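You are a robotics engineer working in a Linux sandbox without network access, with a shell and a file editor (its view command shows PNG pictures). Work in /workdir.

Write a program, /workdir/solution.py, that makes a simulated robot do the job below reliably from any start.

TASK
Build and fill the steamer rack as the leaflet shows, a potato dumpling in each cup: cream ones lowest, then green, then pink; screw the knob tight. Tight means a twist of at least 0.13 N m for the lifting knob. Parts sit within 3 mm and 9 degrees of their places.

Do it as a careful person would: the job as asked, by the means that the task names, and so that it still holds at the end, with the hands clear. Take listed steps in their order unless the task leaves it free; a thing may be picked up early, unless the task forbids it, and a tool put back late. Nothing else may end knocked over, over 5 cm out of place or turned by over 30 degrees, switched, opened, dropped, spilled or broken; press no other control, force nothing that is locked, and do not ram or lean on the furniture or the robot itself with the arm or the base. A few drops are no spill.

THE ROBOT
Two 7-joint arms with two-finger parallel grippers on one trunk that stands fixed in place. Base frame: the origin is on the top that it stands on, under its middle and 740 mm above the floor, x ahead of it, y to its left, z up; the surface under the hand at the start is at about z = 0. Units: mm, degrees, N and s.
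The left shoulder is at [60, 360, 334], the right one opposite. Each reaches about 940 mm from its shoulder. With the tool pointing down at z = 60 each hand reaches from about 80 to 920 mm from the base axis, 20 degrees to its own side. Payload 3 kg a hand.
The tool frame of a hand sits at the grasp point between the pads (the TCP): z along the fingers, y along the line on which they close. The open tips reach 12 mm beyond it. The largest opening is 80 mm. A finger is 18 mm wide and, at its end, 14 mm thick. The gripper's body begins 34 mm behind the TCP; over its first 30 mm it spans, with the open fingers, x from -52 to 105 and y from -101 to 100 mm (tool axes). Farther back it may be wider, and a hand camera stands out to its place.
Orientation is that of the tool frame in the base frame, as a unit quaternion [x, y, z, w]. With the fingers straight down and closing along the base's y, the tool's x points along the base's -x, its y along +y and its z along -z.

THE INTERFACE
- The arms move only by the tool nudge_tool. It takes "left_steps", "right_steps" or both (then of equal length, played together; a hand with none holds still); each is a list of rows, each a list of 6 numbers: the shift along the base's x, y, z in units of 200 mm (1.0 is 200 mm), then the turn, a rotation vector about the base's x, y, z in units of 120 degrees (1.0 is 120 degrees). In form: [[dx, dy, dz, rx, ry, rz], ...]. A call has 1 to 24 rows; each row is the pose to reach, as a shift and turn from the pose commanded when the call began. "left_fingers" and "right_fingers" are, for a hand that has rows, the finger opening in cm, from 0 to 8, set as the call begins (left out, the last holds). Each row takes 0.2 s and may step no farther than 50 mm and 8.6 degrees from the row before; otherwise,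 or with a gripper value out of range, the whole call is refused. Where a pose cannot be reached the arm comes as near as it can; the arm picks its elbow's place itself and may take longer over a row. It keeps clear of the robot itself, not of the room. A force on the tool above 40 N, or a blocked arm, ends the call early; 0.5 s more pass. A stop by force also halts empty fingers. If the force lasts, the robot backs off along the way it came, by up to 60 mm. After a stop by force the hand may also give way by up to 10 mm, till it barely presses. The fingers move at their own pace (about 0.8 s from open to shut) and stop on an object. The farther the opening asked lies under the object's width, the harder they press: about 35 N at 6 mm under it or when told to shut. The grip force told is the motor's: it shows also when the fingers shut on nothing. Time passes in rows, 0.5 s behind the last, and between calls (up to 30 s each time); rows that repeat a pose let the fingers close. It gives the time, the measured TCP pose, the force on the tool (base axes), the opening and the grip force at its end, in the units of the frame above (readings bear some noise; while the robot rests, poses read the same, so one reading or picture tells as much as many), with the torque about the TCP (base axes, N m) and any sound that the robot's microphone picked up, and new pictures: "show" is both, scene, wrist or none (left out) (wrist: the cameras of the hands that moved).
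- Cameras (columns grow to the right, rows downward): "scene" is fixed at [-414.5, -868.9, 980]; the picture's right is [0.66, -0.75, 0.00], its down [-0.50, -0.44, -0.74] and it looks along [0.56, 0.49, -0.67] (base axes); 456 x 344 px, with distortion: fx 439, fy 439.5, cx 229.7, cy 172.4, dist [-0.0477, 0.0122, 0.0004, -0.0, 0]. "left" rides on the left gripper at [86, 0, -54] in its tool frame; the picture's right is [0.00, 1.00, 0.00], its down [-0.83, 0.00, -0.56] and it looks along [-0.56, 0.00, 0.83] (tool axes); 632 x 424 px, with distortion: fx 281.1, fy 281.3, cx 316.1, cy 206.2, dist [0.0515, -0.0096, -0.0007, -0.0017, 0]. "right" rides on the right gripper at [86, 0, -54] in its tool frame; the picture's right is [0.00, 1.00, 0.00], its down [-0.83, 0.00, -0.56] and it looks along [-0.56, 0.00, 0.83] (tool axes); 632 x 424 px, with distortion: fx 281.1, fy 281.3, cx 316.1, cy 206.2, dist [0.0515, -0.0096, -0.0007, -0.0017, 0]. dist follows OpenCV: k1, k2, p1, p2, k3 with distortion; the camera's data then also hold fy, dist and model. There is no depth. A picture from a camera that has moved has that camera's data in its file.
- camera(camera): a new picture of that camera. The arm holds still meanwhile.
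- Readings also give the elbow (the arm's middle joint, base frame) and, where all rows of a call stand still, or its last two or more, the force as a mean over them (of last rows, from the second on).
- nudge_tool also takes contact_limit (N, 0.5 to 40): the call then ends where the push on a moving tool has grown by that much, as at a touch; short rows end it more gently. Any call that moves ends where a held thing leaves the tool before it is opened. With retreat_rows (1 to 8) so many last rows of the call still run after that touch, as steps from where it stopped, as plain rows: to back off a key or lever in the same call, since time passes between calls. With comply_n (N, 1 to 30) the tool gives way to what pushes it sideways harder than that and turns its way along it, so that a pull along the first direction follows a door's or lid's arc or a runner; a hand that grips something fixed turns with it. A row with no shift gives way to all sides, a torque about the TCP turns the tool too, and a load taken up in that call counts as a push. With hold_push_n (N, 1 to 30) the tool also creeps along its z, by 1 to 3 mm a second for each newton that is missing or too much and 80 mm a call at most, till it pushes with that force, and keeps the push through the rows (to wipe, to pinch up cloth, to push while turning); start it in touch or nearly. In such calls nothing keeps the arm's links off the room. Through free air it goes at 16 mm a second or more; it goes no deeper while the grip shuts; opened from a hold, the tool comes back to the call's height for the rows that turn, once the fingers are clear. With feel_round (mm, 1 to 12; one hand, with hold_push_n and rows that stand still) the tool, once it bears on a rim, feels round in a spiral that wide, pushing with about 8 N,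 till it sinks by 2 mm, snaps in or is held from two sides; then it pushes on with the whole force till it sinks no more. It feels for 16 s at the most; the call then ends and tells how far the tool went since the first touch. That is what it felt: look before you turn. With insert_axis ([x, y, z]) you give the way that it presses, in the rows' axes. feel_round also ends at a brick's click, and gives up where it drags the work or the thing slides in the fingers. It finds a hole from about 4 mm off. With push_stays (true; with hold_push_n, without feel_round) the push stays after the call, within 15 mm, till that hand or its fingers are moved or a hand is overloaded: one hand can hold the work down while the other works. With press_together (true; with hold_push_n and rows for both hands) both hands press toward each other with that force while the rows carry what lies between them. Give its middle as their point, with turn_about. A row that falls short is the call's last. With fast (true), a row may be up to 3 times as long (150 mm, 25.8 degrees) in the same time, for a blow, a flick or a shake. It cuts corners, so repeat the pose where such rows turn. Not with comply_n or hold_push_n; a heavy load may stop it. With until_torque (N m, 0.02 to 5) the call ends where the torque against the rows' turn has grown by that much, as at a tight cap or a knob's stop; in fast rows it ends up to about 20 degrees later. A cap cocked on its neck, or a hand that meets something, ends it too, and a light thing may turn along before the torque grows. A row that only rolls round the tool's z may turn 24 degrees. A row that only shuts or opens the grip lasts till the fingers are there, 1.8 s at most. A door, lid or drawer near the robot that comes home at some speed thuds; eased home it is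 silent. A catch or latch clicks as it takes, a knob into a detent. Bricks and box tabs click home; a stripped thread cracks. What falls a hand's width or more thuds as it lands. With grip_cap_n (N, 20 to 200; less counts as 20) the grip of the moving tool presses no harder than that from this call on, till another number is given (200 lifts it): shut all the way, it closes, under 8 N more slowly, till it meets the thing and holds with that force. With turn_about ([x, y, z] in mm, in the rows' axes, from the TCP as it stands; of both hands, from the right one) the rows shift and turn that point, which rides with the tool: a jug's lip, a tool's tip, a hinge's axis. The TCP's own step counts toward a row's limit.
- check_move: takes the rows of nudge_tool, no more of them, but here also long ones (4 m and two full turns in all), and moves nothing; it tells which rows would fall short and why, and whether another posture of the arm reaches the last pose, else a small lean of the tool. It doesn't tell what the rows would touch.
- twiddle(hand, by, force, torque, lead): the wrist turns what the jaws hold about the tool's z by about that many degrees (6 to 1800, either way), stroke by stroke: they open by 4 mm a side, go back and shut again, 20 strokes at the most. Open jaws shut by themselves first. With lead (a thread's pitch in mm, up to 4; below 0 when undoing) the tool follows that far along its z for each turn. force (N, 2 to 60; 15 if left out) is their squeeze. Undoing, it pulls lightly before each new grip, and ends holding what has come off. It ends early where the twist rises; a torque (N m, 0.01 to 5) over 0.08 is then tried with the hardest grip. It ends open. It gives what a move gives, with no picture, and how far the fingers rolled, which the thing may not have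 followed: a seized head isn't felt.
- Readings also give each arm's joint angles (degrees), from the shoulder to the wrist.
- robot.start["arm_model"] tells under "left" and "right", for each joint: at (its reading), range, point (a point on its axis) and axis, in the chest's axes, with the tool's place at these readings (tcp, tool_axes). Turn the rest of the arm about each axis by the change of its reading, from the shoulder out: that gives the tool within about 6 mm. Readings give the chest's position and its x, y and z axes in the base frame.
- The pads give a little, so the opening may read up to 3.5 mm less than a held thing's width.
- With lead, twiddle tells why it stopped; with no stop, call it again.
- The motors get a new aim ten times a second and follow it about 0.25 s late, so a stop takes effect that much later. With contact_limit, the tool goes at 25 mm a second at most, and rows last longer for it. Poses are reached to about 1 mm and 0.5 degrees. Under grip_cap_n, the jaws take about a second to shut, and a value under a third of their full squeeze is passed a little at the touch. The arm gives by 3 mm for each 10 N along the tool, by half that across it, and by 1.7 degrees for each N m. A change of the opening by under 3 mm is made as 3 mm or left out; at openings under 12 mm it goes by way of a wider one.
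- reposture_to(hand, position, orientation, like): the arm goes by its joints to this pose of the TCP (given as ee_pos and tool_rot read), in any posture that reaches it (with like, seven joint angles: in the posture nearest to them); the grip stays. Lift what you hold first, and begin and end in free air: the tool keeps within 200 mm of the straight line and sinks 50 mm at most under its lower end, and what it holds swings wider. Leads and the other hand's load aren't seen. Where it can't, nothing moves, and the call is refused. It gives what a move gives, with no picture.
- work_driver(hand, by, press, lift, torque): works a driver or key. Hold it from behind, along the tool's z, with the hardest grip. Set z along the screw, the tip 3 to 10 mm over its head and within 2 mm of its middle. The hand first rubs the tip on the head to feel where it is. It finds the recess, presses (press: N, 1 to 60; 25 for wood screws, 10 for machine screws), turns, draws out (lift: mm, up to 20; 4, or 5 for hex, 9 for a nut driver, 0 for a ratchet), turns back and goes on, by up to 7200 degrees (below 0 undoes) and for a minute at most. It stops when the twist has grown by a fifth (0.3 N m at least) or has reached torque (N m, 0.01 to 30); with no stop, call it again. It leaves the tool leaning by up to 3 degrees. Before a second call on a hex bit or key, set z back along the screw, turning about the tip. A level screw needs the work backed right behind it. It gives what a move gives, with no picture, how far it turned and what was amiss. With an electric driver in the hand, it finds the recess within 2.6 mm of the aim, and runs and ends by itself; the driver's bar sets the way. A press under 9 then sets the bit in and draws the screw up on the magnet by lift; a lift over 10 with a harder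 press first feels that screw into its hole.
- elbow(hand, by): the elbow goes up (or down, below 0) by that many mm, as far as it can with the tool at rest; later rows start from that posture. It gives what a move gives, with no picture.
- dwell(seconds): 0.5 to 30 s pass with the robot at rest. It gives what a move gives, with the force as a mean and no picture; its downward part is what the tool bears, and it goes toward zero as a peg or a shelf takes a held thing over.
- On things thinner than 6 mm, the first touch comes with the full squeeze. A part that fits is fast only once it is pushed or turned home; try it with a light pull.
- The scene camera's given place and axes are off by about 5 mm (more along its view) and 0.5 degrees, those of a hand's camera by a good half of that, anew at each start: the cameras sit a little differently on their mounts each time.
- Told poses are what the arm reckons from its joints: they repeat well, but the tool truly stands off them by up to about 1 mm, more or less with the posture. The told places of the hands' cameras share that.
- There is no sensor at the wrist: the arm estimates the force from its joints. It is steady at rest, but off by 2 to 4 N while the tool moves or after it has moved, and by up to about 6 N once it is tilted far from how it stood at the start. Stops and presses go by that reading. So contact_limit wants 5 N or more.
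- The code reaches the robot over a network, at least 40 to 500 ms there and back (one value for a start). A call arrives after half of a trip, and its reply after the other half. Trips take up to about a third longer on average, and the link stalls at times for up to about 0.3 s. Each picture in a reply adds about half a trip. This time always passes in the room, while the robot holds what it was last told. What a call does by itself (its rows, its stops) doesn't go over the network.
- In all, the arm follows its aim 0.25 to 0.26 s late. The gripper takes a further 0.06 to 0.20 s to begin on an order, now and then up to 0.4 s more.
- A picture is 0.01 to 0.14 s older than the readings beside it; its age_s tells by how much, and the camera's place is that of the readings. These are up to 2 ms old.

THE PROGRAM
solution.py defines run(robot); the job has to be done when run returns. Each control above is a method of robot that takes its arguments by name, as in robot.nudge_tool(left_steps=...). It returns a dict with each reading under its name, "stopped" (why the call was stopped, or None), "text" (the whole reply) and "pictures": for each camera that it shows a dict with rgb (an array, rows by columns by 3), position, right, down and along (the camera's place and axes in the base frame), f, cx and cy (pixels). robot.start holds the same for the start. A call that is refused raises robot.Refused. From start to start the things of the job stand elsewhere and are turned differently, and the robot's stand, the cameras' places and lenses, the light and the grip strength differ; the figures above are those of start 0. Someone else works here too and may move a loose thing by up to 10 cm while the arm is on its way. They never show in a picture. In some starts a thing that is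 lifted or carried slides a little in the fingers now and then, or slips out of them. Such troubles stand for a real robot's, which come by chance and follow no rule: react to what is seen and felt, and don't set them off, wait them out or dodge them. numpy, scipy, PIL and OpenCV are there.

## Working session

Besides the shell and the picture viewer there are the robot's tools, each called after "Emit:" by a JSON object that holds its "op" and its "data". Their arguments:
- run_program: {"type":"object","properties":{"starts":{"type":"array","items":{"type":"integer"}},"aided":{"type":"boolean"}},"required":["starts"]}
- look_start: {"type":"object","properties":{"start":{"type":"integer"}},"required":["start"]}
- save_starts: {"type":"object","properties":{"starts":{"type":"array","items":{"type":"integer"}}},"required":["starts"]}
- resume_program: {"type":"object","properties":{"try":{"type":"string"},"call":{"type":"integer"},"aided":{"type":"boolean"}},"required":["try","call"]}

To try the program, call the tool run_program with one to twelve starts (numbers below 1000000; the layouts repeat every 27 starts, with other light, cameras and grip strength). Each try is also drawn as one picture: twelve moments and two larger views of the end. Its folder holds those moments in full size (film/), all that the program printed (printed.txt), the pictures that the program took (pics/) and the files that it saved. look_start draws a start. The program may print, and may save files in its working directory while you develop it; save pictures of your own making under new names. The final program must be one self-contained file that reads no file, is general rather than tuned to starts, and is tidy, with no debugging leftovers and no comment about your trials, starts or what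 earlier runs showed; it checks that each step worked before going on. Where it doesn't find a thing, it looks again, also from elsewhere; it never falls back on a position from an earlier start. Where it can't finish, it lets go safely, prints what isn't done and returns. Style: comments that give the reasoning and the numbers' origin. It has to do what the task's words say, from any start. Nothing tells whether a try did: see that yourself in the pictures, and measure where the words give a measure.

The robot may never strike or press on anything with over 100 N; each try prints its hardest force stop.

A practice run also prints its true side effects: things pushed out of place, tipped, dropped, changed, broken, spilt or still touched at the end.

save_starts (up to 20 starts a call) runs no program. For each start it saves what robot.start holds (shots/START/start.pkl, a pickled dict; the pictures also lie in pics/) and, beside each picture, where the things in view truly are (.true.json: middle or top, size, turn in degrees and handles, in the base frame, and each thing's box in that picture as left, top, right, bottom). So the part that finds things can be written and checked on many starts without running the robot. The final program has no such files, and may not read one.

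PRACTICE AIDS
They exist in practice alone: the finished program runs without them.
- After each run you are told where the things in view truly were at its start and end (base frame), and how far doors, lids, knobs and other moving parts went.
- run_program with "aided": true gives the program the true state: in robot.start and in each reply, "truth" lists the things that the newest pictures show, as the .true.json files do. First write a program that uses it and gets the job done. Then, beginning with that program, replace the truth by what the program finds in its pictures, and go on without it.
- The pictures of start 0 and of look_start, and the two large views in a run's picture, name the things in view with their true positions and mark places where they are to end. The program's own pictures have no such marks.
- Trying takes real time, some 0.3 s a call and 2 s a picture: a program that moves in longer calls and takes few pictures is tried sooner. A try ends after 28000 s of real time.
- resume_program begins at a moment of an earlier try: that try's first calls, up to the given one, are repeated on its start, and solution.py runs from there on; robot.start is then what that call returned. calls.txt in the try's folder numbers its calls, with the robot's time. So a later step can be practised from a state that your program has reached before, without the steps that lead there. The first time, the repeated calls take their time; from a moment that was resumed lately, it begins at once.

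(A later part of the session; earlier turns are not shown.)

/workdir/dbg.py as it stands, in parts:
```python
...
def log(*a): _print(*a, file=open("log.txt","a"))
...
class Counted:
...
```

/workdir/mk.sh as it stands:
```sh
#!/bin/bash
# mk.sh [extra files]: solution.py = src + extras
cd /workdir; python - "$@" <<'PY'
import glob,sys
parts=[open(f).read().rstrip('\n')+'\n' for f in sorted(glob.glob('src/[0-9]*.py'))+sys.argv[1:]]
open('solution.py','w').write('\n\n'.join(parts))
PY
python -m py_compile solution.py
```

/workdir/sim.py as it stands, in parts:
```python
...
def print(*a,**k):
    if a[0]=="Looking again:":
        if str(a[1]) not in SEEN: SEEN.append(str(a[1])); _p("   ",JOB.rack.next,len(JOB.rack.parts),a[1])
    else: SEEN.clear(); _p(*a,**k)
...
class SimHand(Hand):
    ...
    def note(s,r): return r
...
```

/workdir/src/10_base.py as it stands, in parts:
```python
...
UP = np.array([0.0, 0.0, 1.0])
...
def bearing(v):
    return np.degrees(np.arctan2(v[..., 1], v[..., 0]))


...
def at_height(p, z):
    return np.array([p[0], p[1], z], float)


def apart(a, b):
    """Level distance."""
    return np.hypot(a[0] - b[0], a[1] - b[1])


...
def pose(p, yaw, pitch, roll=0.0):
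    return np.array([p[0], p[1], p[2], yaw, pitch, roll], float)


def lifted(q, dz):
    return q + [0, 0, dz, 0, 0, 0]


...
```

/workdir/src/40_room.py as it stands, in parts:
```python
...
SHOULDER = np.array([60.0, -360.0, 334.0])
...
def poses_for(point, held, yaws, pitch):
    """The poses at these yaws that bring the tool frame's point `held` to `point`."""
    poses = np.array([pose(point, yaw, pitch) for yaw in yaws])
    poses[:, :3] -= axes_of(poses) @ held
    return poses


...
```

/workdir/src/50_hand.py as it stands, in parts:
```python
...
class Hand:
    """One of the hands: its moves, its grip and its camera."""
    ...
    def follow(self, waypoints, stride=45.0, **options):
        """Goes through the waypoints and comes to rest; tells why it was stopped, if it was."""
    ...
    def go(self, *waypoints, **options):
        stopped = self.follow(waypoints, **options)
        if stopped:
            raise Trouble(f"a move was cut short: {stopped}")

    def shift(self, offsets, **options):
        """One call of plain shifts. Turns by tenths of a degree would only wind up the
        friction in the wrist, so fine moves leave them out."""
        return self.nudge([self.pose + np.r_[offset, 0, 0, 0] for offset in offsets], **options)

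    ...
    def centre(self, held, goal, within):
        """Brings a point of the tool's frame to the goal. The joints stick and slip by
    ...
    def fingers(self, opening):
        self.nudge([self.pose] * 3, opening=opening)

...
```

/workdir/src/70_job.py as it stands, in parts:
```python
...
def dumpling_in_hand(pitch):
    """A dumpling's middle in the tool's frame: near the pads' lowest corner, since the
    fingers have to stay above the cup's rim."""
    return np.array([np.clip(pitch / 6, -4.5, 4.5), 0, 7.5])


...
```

```bash
cd /workdir; cat > ex18.py <<'E'
def run(robot):
    robot=Counted(robot); rng=np.random.default_rng(int(abs(robot.start['left_ee_pos'][0])*10))
    H=Hand(robot,'right'); Hand(robot,'left').go(pose([380,480,500],0,0))
    def tru(): return [t for t in robot.camera(camera='right')['truth'] if 'dumpling' in t['name']]
    def nearest(p): return np.array(min(tru(),key=lambda t:np.linalg.norm(np.array(t['centre'])-p))['centre'])
    H.go(pose([350,-520,300],-20,-25))
    D=[t for t in tru() if apart(t['centre'],SHOULDER)>250]
    for d in D:
        home=at_height(d['centre'],10); kind=d['name'][:4]; yaw0=bearing(home-SHOULDER)+25
        H.go(lifted(H.pose,30))
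        for trial in range(7):
          try:
            yaw=yaw0+rng.uniform(-35,35); H.fingers(46)
            g=poses_for(home+14.5*UP,dumpling_in_hand(-25),[yaw],-25)[0]; H.go(lifted(g,45))
            c=nearest(home+14.5*UP)
            if apart(c,home)>8: log('gone',kind); break
            g[:2]+=(c-home)[:2]+rng.normal(0,0.4,2); stops=0
            if kind=='beet': H.fingers(41.5)
            else: H.fingers(31); H.fingers(36.6 if kind=='plai' else 35.6)
            w0=H.opening; H.go(lifted(g,15),stride=10); H.centre(np.zeros(3),g[:3]+15*UP,0.6)
            while H.pose[2]>g[2]+1.5 and stops<4:
                n=22 if kind=='spin' else 8; dz=H.pose[2]-g[2]
                if not H.shift(np.outer(np.minimum(np.arange(1,n+2),n),-UP*dz/n),contact_limit=20): break
                stops+=1
            if kind=='beet': H.fingers(37.0); H.note(robot.dwell(seconds=1))
            a=(H.opening,H.grip); s1=H.follow([lifted(g,35)],stride=10); r1=nearest(H.pose[:3])-H.pose[:3]-(c-g[:3]); r2=r1; s2=None
            if r1[2]>-15:
                s2=H.follow([lifted(g,35)+[60,-40,60,25,0,0],lifted(g,35)],stride=28); r2=nearest(H.pose[:3])-H.pose[:3]-(c-g[:3])
            log('T',kind,w0,stops,*a,int(bool(s1)),int(bool(s2)),H.opening,H.grip,*r1.round(1),*r2.round(1))
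            g[:2]-=(c-home)[:2]
            if r2[2]>-15: H.follow([lifted(g,3)],stride=10)
            H.fingers(46); H.go(lifted(g,45))
          except Trouble as e: log('trouble',e); H.fingers(50); H.follow([lifted(H.pose,50)])
E
./mk.sh dbg.py ex18.py
```

```text
(no output)
```

Emit:
{"op": "run_program", "data": {"starts": [88,90,53,60,59,58], "aided": true}}

```text
start 88: the program ran to its end; ended at 868 s after 605 calls; force stops 1, the hardest at 40 N; side effects: steam plain1 on the floor; picture: runs/038_start88/film.png
truly, at the start (base frame, mm): steamer foot middle [393.0, -225.0, 94.0], turned -108.0 degrees; plain dumpling middle [223.0, -590.0, 25.0], turned -101.0 degrees; plain dumpling middle [365.0, -617.0, 25.0], turned -101.0 degrees; plain dumpling middle [294.0, -603.0, 25.0], turned -101.0 degrees; plain dumpling middle [249.0, -456.0, 25.0], turned -101.0 degrees; steamer tray middle [267.0, -36.0, 9.0], turned -89.0 degrees; spacer tube middle [273.0, -258.0, 14.0], turned -66.0 degrees; spinach dumpling middle [378.0, -550.0, 25.0], turned -101.0 degrees; spinach dumpling middle [404.0, -417.0, 25.0], turned -101.0 degrees; spinach dumpling middle [236.0, -523.0, 25.0], turned -101.0 degrees; spinach dumpling middle [307.0, -537.0, 25.0], turned -101.0 degrees; steamer tray middle [455.0, -20.0, 9.0], turned -103.0 degrees; spacer tube middle [221.0, -159.0, 14.0], turned -110.0 degrees; beet dumpling middle [320.0, -470.0, 25.0], turned -101.0 degrees; beet dumpling middle [391.0, -484.0, 25.0], turned -101.0 degrees; beet dumpling middle [262.0, -389.0, 25.0], turned -101.0 degrees
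truly, at the end (base frame, mm): steamer foot middle [393.0, -225.0, 94.0], turned -108.0 degrees; plain dumpling middle [253.0, -558.0, 25.0], turned -22.0 degrees; plain dumpling middle [214.0, -563.0, 28.0], turned -39.0 degrees; plain dumpling middle [249.0, -456.0, 25.0], turned -101.0 degrees; steamer tray middle [267.0, -36.0, 9.0], turned -89.0 degrees; spacer tube middle [273.0, -258.0, 14.0], turned -66.0 degrees; spinach dumpling middle [377.0, -547.0, 25.0], turned -139.0 degrees; spinach dumpling middle [393.0, -425.0, 25.0], turned -113.0 degrees; spinach dumpling middle [236.0, -522.0, 25.0], turned -104.0 degrees; spinach dumpling middle [308.0, -537.0, 25.0], turned -117.0 degrees; steamer tray middle [455.0, -20.0, 9.0], turned -103.0 degrees; spacer tube middle [221.0, -159.0, 14.0], turned -110.0 degrees; beet dumpling middle [282.0, -423.0, 25.0], turned -180.0 degrees; beet dumpling middle [389.0, -460.0, 29.0], turned 130.0 degrees; beet dumpling middle [262.0, -390.0, 25.0], turned -101.0 degrees; beet dumpling middle [333.0, -403.0, 25.0], turned -101.0 degrees

start 90: the program ran to its end; ended at 1369 s after 922 calls; force stops 0; side effects: none; picture: runs/038_start90/film.png
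truly, at the start (base frame, mm): steamer foot middle [333.0, -230.0, 94.0], turned -89.0 degrees; plain dumpling middle [226.0, -611.0, 25.0], turned -94.0 degrees; plain dumpling middle [370.0, -621.0, 25.0], turned -94.0 degrees; plain dumpling middle [298.0, -616.0, 25.0], turned -94.0 degrees; plain dumpling middle [236.0, -475.0, 25.0], turned -94.0 degrees; steamer tray middle [253.0, -17.0, 9.0], turned -93.0 degrees; spacer tube middle [232.0, -129.0, 14.0], turned -82.0 degrees; spinach dumpling middle [375.0, -554.0, 25.0], turned -94.0 degrees; spinach dumpling middle [385.0, -418.0, 25.0], turned -94.0 degrees; spinach dumpling middle [231.0, -543.0, 25.0], turned -94.0 degrees; spinach dumpling middle [303.0, -548.0, 25.0], turned -94.0 degrees; steamer tray middle [474.0, -19.0, 9.0], turned -103.0 degrees; spacer tube middle [183.0, -179.0, 14.0], turned -102.0 degrees; beet dumpling middle [308.0, -481.0, 25.0], turned -94.0 degrees; beet dumpling middle [380.0, -486.0, 25.0], turned -94.0 degrees; beet dumpling middle [241.0, -407.0, 25.0], turned -94.0 degrees
truly, at the end (base frame, mm): steamer foot middle [333.0, -230.0, 94.0], turned -89.0 degrees; plain dumpling middle [227.0, -612.0, 25.0], turned -72.0 degrees; plain dumpling middle [369.0, -621.0, 25.0], turned -94.0 degrees; plain dumpling middle [298.0, -617.0, 25.0], turned -107.0 degrees; plain dumpling middle [236.0, -475.0, 25.0], turned -94.0 degrees; spinach dumpling middle [374.0, -553.0, 25.0], turned -104.0 degrees; spinach dumpling middle [383.0, -422.0, 25.0], turned -94.0 degrees; spinach dumpling middle [302.0, -549.0, 25.0], turned -112.0 degrees; steamer tray middle [474.0, -19.0, 9.0], turned -103.0 degrees; beet dumpling middle [309.0, -482.0, 25.0], turned -93.0 degrees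; beet dumpling middle [380.0, -486.0, 25.0], turned -92.0 degrees; beet dumpling middle [241.0, -407.0, 25.0], turned -94.0 degrees; beet dumpling middle [313.0, -413.0, 25.0], turned -94.0 degrees; drip cover middle [453.0, 170.0, 7.0], turned -69.0 degrees; lifting knob middle [524.0, -305.0, 14.0], turned -102.0 degrees; dumpling board middle [305.0, -515.0, 5.0], turned -94.0 degrees

start 53: the program ran to its end; ended at 887 s after 557 calls; force stops 0; side effects: none; picture: runs/038_start53/film.png
truly, at the start (base frame, mm): steamer foot middle [329.0, -200.0, 94.0], turned -90.0 degrees; plain dumpling middle [272.0, -580.0, 25.0], turned -70.0 degrees; plain dumpling middle [408.0, -531.0, 25.0], turned -70.0 degrees; plain dumpling middle [340.0, -555.0, 25.0], turned -70.0 degrees; plain dumpling middle [226.0, -453.0, 25.0], turned -70.0 degrees; steamer tray middle [275.0, -20.0, 9.0], turned -82.0 degrees; spacer tube middle [197.0, -139.0, 14.0], turned -77.0 degrees; spinach dumpling middle [384.0, -467.0, 25.0], turned -70.0 degrees; spinach dumpling middle [337.0, -339.0, 25.0], turned -70.0 degrees; spinach dumpling middle [249.0, -517.0, 25.0], turned -70.0 degrees; spinach dumpling middle [317.0, -492.0, 25.0], turned -70.0 degrees; steamer tray middle [460.0, -10.0, 9.0], turned -104.0 degrees; spacer tube middle [230.0, -189.0, 14.0], turned -83.0 degrees; beet dumpling middle [293.0, -428.0, 25.0], turned -70.0 degrees; beet dumpling middle [361.0, -403.0, 25.0], turned -70.0 degrees; beet dumpling middle [202.0, -389.0, 25.0], turned -70.0 degrees
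truly, at the end (base frame, mm): steamer foot middle [329.0, -200.0, 94.0], turned -90.0 degrees; plain dumpling middle [271.0, -580.0, 25.0], turned -60.0 degrees; plain dumpling middle [408.0, -529.0, 25.0], turned -66.0 degrees; plain dumpling middle [363.0, -511.0, 25.0], turned 44.0 degrees; plain dumpling middle [226.0, -453.0, 25.0], turned -70.0 degrees; steamer tray middle [275.0, -20.0, 9.0], turned -82.0 degrees; spacer tube middle [197.0, -139.0, 14.0], turned -77.0 degrees; spinach dumpling middle [389.0, -458.0, 25.0], turned -63.0 degrees; spinach dumpling middle [337.0, -338.0, 25.0], turned -69.0 degrees; spinach dumpling middle [249.0, -517.0, 25.0], turned -70.0 degrees; spinach dumpling middle [316.0, -490.0, 25.0], turned -72.0 degrees; steamer tray middle [460.0, -10.0, 9.0], turned -104.0 degrees; spacer tube middle [230.0, -189.0, 14.0], turned -83.0 degrees; beet dumpling middle [293.0, -428.0, 25.0], turned -70.0 degrees; beet dumpling middle [358.0, -401.0, 25.0], turned -70.0 degrees; beet dumpling middle [202.0, -389.0, 25.0], turned -70.0 degrees

start 60: the program ran to its end; ended at 1315 s after 844 calls; force stops 0; side effects: steam spinach0 broken; picture: runs/038_start60/film.png
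truly, at the start (base frame, mm): steamer foot middle [337.0, -196.0, 94.0], turned -83.0 degrees; plain dumpling middle [272.0, -618.0, 25.0], turned -71.0 degrees; plain dumpling middle [409.0, -571.0, 25.0], turned -71.0 degrees; plain dumpling middle [341.0, -595.0, 25.0], turned -71.0 degrees; plain dumpling middle [228.0, -489.0, 25.0], turned -71.0 degrees; steamer tray middle [257.0, -20.0, 9.0], turned -88.0 degrees; spacer tube middle [186.0, -154.0, 14.0], turned -105.0 degrees; spinach dumpling middle [387.0, -507.0, 25.0], turned -71.0 degrees; spinach dumpling middle [342.0, -378.0, 25.0], turned -71.0 degrees; spinach dumpling middle [250.0, -554.0, 25.0], turned -71.0 degrees; spinach dumpling middle [318.0, -530.0, 25.0], turned -71.0 degrees; steamer tray middle [460.0, -10.0, 9.0], turned -104.0 degrees; spacer tube middle [206.0, -215.0, 14.0], turned -94.0 degrees; beet dumpling middle [296.0, -466.0, 25.0], turned -71.0 degrees; beet dumpling middle [364.0, -443.0, 25.0], turned -71.0 degrees; beet dumpling middle [206.0, -425.0, 25.0], turned -71.0 degrees
truly, at the end (base frame, mm): steamer foot middle [337.0, -196.0, 94.0], turned -83.0 degrees; plain dumpling middle [264.0, -631.0, 25.0], turned -72.0 degrees; plain dumpling middle [410.0, -571.0, 25.0], turned -69.0 degrees; plain dumpling middle [228.0, -490.0, 25.0], turned -71.0 degrees; steamer tray middle [257.0, -20.0, 9.0], turned -88.0 degrees; spacer tube middle [186.0, -154.0, 14.0], turned -105.0 degrees; spinach dumpling middle [384.0, -506.0, 25.0], turned -92.0 degrees; spinach dumpling middle [339.0, -364.0, 24.0], turned -22.0 degrees; spinach dumpling middle [252.0, -552.0, 25.0], turned -75.0 degrees; spinach dumpling middle [318.0, -531.0, 24.0], turned -65.0 degrees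; steamer tray middle [460.0, -10.0, 9.0], turned -104.0 degrees; spacer tube middle [206.0, -215.0, 14.0], turned -94.0 degrees; beet dumpling middle [297.0, -467.0, 25.0], turned -72.0 degrees; beet dumpling middle [351.0, -409.0, 28.0], turned 74.0 degrees; beet dumpling middle [206.0, -425.0, 25.0], turned -71.0 degrees; beet dumpling middle [274.0, -402.0, 25.0], turned -71.0 degrees

start 59: the program ran to its end; ended at 1068 s after 619 calls; force stops 0; side effects: none; picture: runs/038_start59/film.png
truly, at the start (base frame, mm): steamer foot middle [328.0, -199.0, 94.0], turned -88.0 degrees; plain dumpling middle [230.0, -583.0, 25.0], turned -92.0 degrees; plain dumpling middle [374.0, -589.0, 25.0], turned -92.0 degrees; plain dumpling middle [302.0, -586.0, 25.0], turned -92.0 degrees; plain dumpling middle [235.0, -448.0, 25.0], turned -92.0 degrees; steamer tray middle [257.0, -28.0, 9.0], turned -86.0 degrees; spacer tube middle [198.0, -143.0, 14.0], turned -112.0 degrees; spinach dumpling middle [376.0, -521.0, 25.0], turned -92.0 degrees; spinach dumpling middle [382.0, -385.0, 25.0], turned -92.0 degrees; spinach dumpling middle [232.0, -516.0, 25.0], turned -92.0 degrees; spinach dumpling middle [304.0, -518.0, 25.0], turned -92.0 degrees; steamer tray middle [460.0, -10.0, 9.0], turned -104.0 degrees; spacer tube middle [177.0, -195.0, 14.0], turned -92.0 degrees; beet dumpling middle [307.0, -450.0, 25.0], turned -92.0 degrees; beet dumpling middle [379.0, -453.0, 25.0], turned -92.0 degrees; beet dumpling middle [238.0, -380.0, 25.0], turned -92.0 degrees
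truly, at the end (base frame, mm): steamer foot middle [328.0, -199.0, 94.0], turned -88.0 degrees; plain dumpling middle [231.0, -583.0, 25.0], turned -112.0 degrees; plain dumpling middle [472.0, -410.0, 15.0], turned 11.0 degrees; plain dumpling middle [254.0, -547.0, 25.0], turned -174.0 degrees; plain dumpling middle [235.0, -448.0, 25.0], turned -92.0 degrees; steamer tray middle [257.0, -28.0, 9.0], turned -86.0 degrees; spacer tube middle [198.0, -143.0, 14.0], turned -112.0 degrees; spinach dumpling middle [375.0, -522.0, 25.0], turned -97.0 degrees; spinach dumpling middle [353.0, -399.0, 25.0], turned -103.0 degrees; spinach dumpling middle [232.0, -515.0, 25.0], turned -94.0 degrees; spinach dumpling middle [302.0, -518.0, 25.0], turned -92.0 degrees; steamer tray middle [460.0, -10.0, 9.0], turned -104.0 degrees; spacer tube middle [177.0, -195.0, 14.0], turned -92.0 degrees; beet dumpling middle [307.0, -450.0, 25.0], turned -96.0 degrees; beet dumpling middle [378.0, -455.0, 25.0], turned -94.0 degrees; beet dumpling middle [238.0, -380.0, 25.0], turned -92.0 degrees

start 58: the program ran to its end; ended at 1542 s after 834 calls; force stops 0; side effects: none; picture: runs/038_start58/film.png
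truly, at the start (base frame, mm): steamer foot middle [338.0, -215.0, 94.0], turned -77.0 degrees; plain dumpling middle [261.0, -599.0, 25.0], turned -76.0 degrees; plain dumpling middle [400.0, -563.0, 25.0], turned -76.0 degrees; plain dumpling middle [331.0, -581.0, 25.0], turned -76.0 degrees; plain dumpling middle [227.0, -467.0, 25.0], turned -76.0 degrees; steamer tray middle [275.0, -20.0, 9.0], turned -82.0 degrees; spacer tube middle [180.0, -158.0, 14.0], turned -94.0 degrees; spinach dumpling middle [383.0, -497.0, 25.0], turned -76.0 degrees; spinach dumpling middle [349.0, -366.0, 25.0], turned -76.0 degrees; spinach dumpling middle [244.0, -533.0, 25.0], turned -76.0 degrees; spinach dumpling middle [314.0, -515.0, 25.0], turned -76.0 degrees; steamer tray middle [465.0, -17.0, 9.0], turned -100.0 degrees; spacer tube middle [223.0, -156.0, 14.0], turned -100.0 degrees; beet dumpling middle [297.0, -449.0, 25.0], turned -76.0 degrees; beet dumpling middle [366.0, -431.0, 25.0], turned -76.0 degrees; beet dumpling middle [210.0, -402.0, 25.0], turned -76.0 degrees
truly, at the end (base frame, mm): steamer foot middle [338.0, -215.0, 94.0], turned -77.0 degrees; plain dumpling middle [331.0, -684.0, 15.0], turned -167.0 degrees; plain dumpling middle [400.0, -564.0, 25.0], turned -77.0 degrees; plain dumpling middle [329.0, -580.0, 25.0], turned -98.0 degrees; plain dumpling middle [227.0, -467.0, 25.0], turned -76.0 degrees; steamer tray middle [275.0, -20.0, 9.0], turned -82.0 degrees; spacer tube middle [180.0, -158.0, 14.0], turned -94.0 degrees; spinach dumpling middle [385.0, -495.0, 25.0], turned -59.0 degrees; spinach dumpling middle [347.0, -368.0, 25.0], turned -90.0 degrees; spinach dumpling middle [252.0, -563.0, 25.0], turned -62.0 degrees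; spinach dumpling middle [312.0, -514.0, 25.0], turned -50.0 degrees; steamer tray middle [465.0, -17.0, 9.0], turned -100.0 degrees; spacer tube middle [223.0, -156.0, 14.0], turned -100.0 degrees; beet dumpling middle [298.0, -449.0, 25.0], turned -77.0 degrees; beet dumpling middle [366.0, -432.0, 25.0], turned -78.0 degrees; beet dumpling middle [210.0, -402.0, 25.0], turned -76.0 degrees
```

```bash
cd /workdir; cat > t32.py <<'E'
import glob,sys,numpy as np
np.set_printoptions(suppress=True,precision=1,linewidth=170)
rows={}
for f in sorted(glob.glob('runs/%s*/log.txt'%sys.argv[1])):
    other=[l[:60] for l in open(f) if l.startswith(('gone','trouble'))]; print(f,len(other),other[:2])
    for l in open(f):
        if l.startswith('T '): p=l.split(); rows.setdefault(p[1],[]).append([int(f[14:16]),*map(float,p[2:])])
for k,r in rows.items():
    r=np.array(r); lost1=r[:,11]<-15; lost2=(r[:,14]<-15)&~lost1; slid=(np.linalg.norm(r[:,12:15],axis=1)>3.5)&~lost1&~lost2
    print(k,len(r),'stops',(r[:,2]>0).sum(),'pulse>4N',(r[:,4]>4).sum(),'missed',lost1.sum(),'dropped',lost2.sum(),'slid',slid.sum(),'flag',r[:,5].sum(),r[:,6].sum(),'w',r[:,3].mean().round(2),r[:,3].std().round(2),'g',r[:,4].mean().round(2))
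    print(r[lost1|lost2|slid|(r[:,4]>4)][:14])
E
python t32.py 038
```

```text
runs/038_start53/log.txt 2 ['gone plai\n', 'gone spin\n']
runs/038_start58/log.txt 1 ['gone plai\n']
runs/038_start59/log.txt 3 ['gone plai\n', 'gone plai\n']
runs/038_start60/log.txt 2 ['gone plai\n', 'gone beet\n']
runs/038_start88/log.txt 5 ['gone plai\n', 'gone plai\n']
runs/038_start90/log.txt 0 []
plai 94 stops 0 pulse>4N 1 missed 11 dropped 4 slid 0 flag 0.0 0.0 w 36.89 0.28 g 0.96
[[ 53.   37.    0.   37.    0.1   0.    0.   37.    0.   -0.6   0.8   0.1  23.2  44.  -35.3]
 [ 58.   37.    0.   37.1   0.    0.    0.   36.7   0.  -16.4  66.3 -34.3 -16.4  66.3 -34.3]
 [ 58.   36.7   0.   37.1   0.1   0.    0.   37.1   0.    1.4   2.4 -34.6   1.4   2.4 -34.6]
 [ 58.   37.    0.   37.4   1.2   0.    0.   36.4   0.   -0.1   0.2 -35.4  -0.1   0.2 -35.4]
 [ 59.   36.8   0.   36.8   0.    0.    0.   36.5   0.1   0.1  -4.5 -34.1   0.1  -4.5 -34.1]
 [ 59.   36.5   0.   38.3   5.9   0.    0.   36.8   1.6  -1.7   1.1  -1.9  -1.9   0.5  -1.9]
 [ 59.   36.8   0.   37.1   0.6   0.    0.   36.8   0.1  -0.6  -0.3  -1.1   1.   67.8 -35.5]
 [ 59.   36.8   0.   37.1   1.3   0.    0.   36.5   0.1 -41.7  43.1 -34.9 -41.7  43.1 -34.9]
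 [ 60.   37.    0.   37.    0.6   0.    0.   36.8   0.1   3.    1.5 -35.    3.    1.5 -35. ]
 [ 60.   36.8   0.   37.    0.1   0.    0.   36.2   0.   -8.9 -13.2 -34.6  -8.9 -13.2 -34.6]
 [ 60.   36.5   0.   37.    0.    0.    0.   37.    0.1 -24.9  62.6 -34.7 -24.9  62.6 -34.7]
 [ 88.   37.    0.   37.1   1.9   0.    0.   36.8   0.   52.4  32.  -34.5  52.4  32.  -34.5]
 [ 88.   36.8   0.   37.1   1.6   0.    0.   36.8   0.   -0.2  -0.3  -0.7  14.5  66.  -35.3]
 [ 88.   36.8   0.   37.    0.1   0.    0.   37.1   0.    0.6  -0.1  -3.9 -14.1   8.  -31.2]]
spin 135 stops 1 pulse>4N 1 missed 9 dropped 0 slid 8 flag 0.0 0.0 w 35.71 0.7 g 1.45
[[ 58.   35.1   0.   35.8   1.5   0.    0.   35.8   1.2  -3.2  -1.4  -1.   -2.9  -1.7  -1.7]
 [ 58.   35.8   0.   36.3   1.1   0.    0.   36.1   0.    3.5  -3.  -34.8   3.5  -3.  -34.8]
 [ 58.   35.8   0.   36.1   0.6   0.    0.   35.8   0.1   3.8   2.6 -34.7   3.8   2.6 -34.7]
 [ 58.   35.1   0.   35.8   1.6   0.    0.   35.8   1.2  -3.5  -3.4  -0.5  -3.5  -2.9  -0.2]
 [ 58.   35.1   0.   36.    2.6   0.    0.   36.    2.3  -2.9  -1.1  -0.4  -3.3  -1.   -0.8]
 [ 59.   36.    0.   36.    0.1   0.    0.   36.    0.1 -25.8 -18.2 -35.7 -25.8 -18.2 -35.7]
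 [ 59.   35.7   0.   36.    0.3   0.    0.   35.4   0.1   2.2  -1.4 -34.1   2.2  -1.4 -34.1]
 [ 60.   35.5   0.   28.5  10.6   0.    0.   36.    0.1  -0.    0.5 -35.1  -0.    0.5 -35.1]
 [ 60.   36.    0.   36.    0.1   0.    0.   36.    0.2   0.    0.1 -34.5   0.    0.1 -34.5]
 [ 60.   36.    0.   36.    0.    0.    0.   36.    0.    0.   -0.1 -35.    0.   -0.1 -35. ]
 [ 88.   36.2   0.   35.8   2.    0.    0.   35.8   1.7  -3.6   0.2  -0.4  -3.5   0.   -0.1]
 [ 88.   35.2   0.   35.7   1.7   0.    0.   35.7   1.8  -3.7  -0.4  -1.3  -4.2   0.   -0.5]
 [ 88.   35.7   0.   36.2   1.4   0.    0.   35.7   0.   -7.2 -12.9 -34.3  -7.2 -12.9 -34.3]
 [ 90.   35.6   0.   36.4   2.1   0.    0.   36.4   1.8  -3.9   1.1  -0.4  -3.9   0.8  -0.5]]
beet 68 stops 0 pulse>4N 1 missed 8 dropped 0 slid 0 flag 1.0 0.0 w 36.79 1.06 g 1.2
[[ 53.   41.2   0.   37.    0.    0.    0.   37.    0.   -0.1   0.7 -35.   -0.1   0.7 -35. ]
 [ 59.   41.2   0.   37.1   0.1   0.    0.   37.1   0.2  -1.    0.3 -34.9  -1.    0.3 -34.9]
 [ 60.   41.2   0.   29.5   9.3   0.    0.   37.2   0.    0.5  -0.1 -34.6   0.5  -0.1 -34.6]
 [ 60.   41.2   0.   37.2   0.1   0.    0.   37.2   0.    0.3  -0.2 -34.9   0.3  -0.2 -34.9]
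 [ 60.   41.2   0.   37.2   0.3   0.    0.   37.2   0.  -14.3  31.9 -32.1 -14.3  31.9 -32.1]
 [ 88.   41.3   0.   37.4   0.1   0.    0.   37.3   0.  -36.8  47.4 -36.  -36.8  47.4 -36. ]
 [ 88.   41.4   0.   37.3   0.    0.    0.   37.3   0.2   1.1  -1.7 -34.8   1.1  -1.7 -34.8]
 [ 88.   41.3   0.   37.4   0.1   0.    0.   37.4   0.   -4.   26.3 -30.1  -4.   26.3 -30.1]]
```

```bash
cd /workdir; ls; wc -l src/*.py; cat src/10_base.py
```

```text
__pycache__
cal5.pkl
dbg.py
dev.py
ed.py
ex1.py
ex10.py
ex11.py
ex12.py
ex13.py
ex14.py
ex15.py
ex16.py
ex17.py
ex18.py
ex2.py
ex3.py
ex4.py
ex5.py
ex6.py
ex7.py
ex8.py
ex9.py
ex_res.py
fit1.py
fit2.py
kin.py
lay.py
lg.sh
lib0.py
mk.sh
pics
res.sh
runs
s0.txt
s1.txt
s2.txt
shots
sim.py
simdbg.py
simdraw.py
solution.py
src
src_032
start0
t1.py
t10.py
t11.py
t2.py
t20.py
t21.py
t22.py
t23.py
t24.py
t25.py
t26.py
t27.py
t28.py
t29.py
t3.py
t30.py
t31.py
t32.py
t4.py
t5.py
t6.py
t7.py
t8.py
t9.py
tools.py
tt.py
v
   96 src/10_base.py
  102 src/20_view.py
  551 src/30_find.py
  155 src/40_room.py
  179 src/50_hand.py
  127 src/60_parts.py
  774 src/70_job.py
 1984 total
"""Builds and fills the dumpling steamer as its leaflet shows.

The leaflet's order: foot; three times a tray, then a spacer tube and four dumplings
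(cream, green, pink); lid; knob. The right arm does the work and finds everything
with its hand camera, which it first calibrates on the perforations of a tray.
The post is taller than the fingers are long, so the hand leans away from it and
can lower each part right down to its seat.

Units are mm, degrees and N. A pose is [x, y, z, yaw, pitch, roll] of the TCP. With
all angles 0 the fingers point down and the camera is on the side of -x; with a
negative pitch the hand leans away from the camera's side, which puts the camera on top.
"""
from itertools import combinations, islice, permutations, product

import cv2
import numpy as np
from scipy.optimize import least_squares
from scipy.spatial import cKDTree
from scipy.spatial.transform import Rotation

# The parts, as measured in calibrated close-up pictures.
FOOT_R, FOOT_RIM, COLLAR_TOP = 68.0, 11.0, 24.0
POST_HALF, POST_SHOULDER, POST_TOP, STUD_FACE_R = 5.0, 174.0, 189.0, 2.0
TRAY_R, PLATE, HUB_R, HUB_TOP, HOLE_HALF = 76.0, 3.0, 12.5, 18.0, 5.5
CUP_AT, CUP_R, CUP_TOP, DOT_Z = 47.4, 25.0, 13.5, 3.3
TUBE_R, TUBE_BORE, TUBE_H = 11.25, 7.5, 28.0
LID_R, LID_TOP = 60.0, 12.0
KNOB_R, KNOB_H, NECK_R, KNOB_SEAT, THREAD_PITCH = 17.5, 28.0, 10.0, 175.6, 1.0
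DUMPLING_R, DUMPLING_H, BOARD_TOP = 20.0, 29.0, 10.0
STOREY = HUB_TOP + TUBE_H
LID_RIM = COLLAR_TOP + 3 * STOREY + PLATE
COLOURS = ("cream", "green", "pink")
STACK = ["tray", "tube"] * 3 + ["lid", "knob"]

UP = np.array([0.0, 0.0, 1.0])
FINGERS_DOWN = np.diag([-1.0, 1.0, -1.0])


class Trouble(Exception):
    """A step did not work out; the caller looks again and has another go."""


def heading(angle):
    """Level unit vector(s) at this angle from the base's x."""
    a = np.radians(angle)
    return np.stack([np.cos(a), np.sin(a), np.zeros_like(a)], -1)


def bearing(v):
    return np.degrees(np.arctan2(v[..., 1], v[..., 0]))


def wrap(angle, period=360.0):
    return (angle + period / 2) % period - period / 2


def at_height(p, z):
    return np.array([p[0], p[1], z], float)


def apart(a, b):
    """Level distance."""
    return np.hypot(a[0] - b[0], a[1] - b[1])


def spin(yaw):
    return Rotation.from_euler("z", yaw, degrees=True).as_matrix()


def turned(vector):
    return Rotation.from_rotvec(vector, degrees=True).as_matrix()


def pose(p, yaw, pitch, roll=0.0):
    return np.array([p[0], p[1], p[2], yaw, pitch, roll], float)


def lifted(q, dz):
    return q + [0, 0, dz, 0, 0, 0]


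def axes_of(q):
    """The tool's axes (columns) at the pose(s) q."""
    angles = np.asarray(q)[..., 3:6] * [1, -1, 1]
    return Rotation.from_euler("ZYX", angles, degrees=True).as_matrix() @ FINGERS_DOWN


def pose_from(p, axes, yaw_near):
    yaw, pitch, roll = Rotation.from_matrix(axes @ FINGERS_DOWN).as_euler("ZYX", degrees=True)
    return pose(p, yaw_near + wrap(yaw - yaw_near), -pitch, roll)


def ring(radius, z, count):
    return radius * heading(np.arange(count) * 360.0 / count) + z * UP
```

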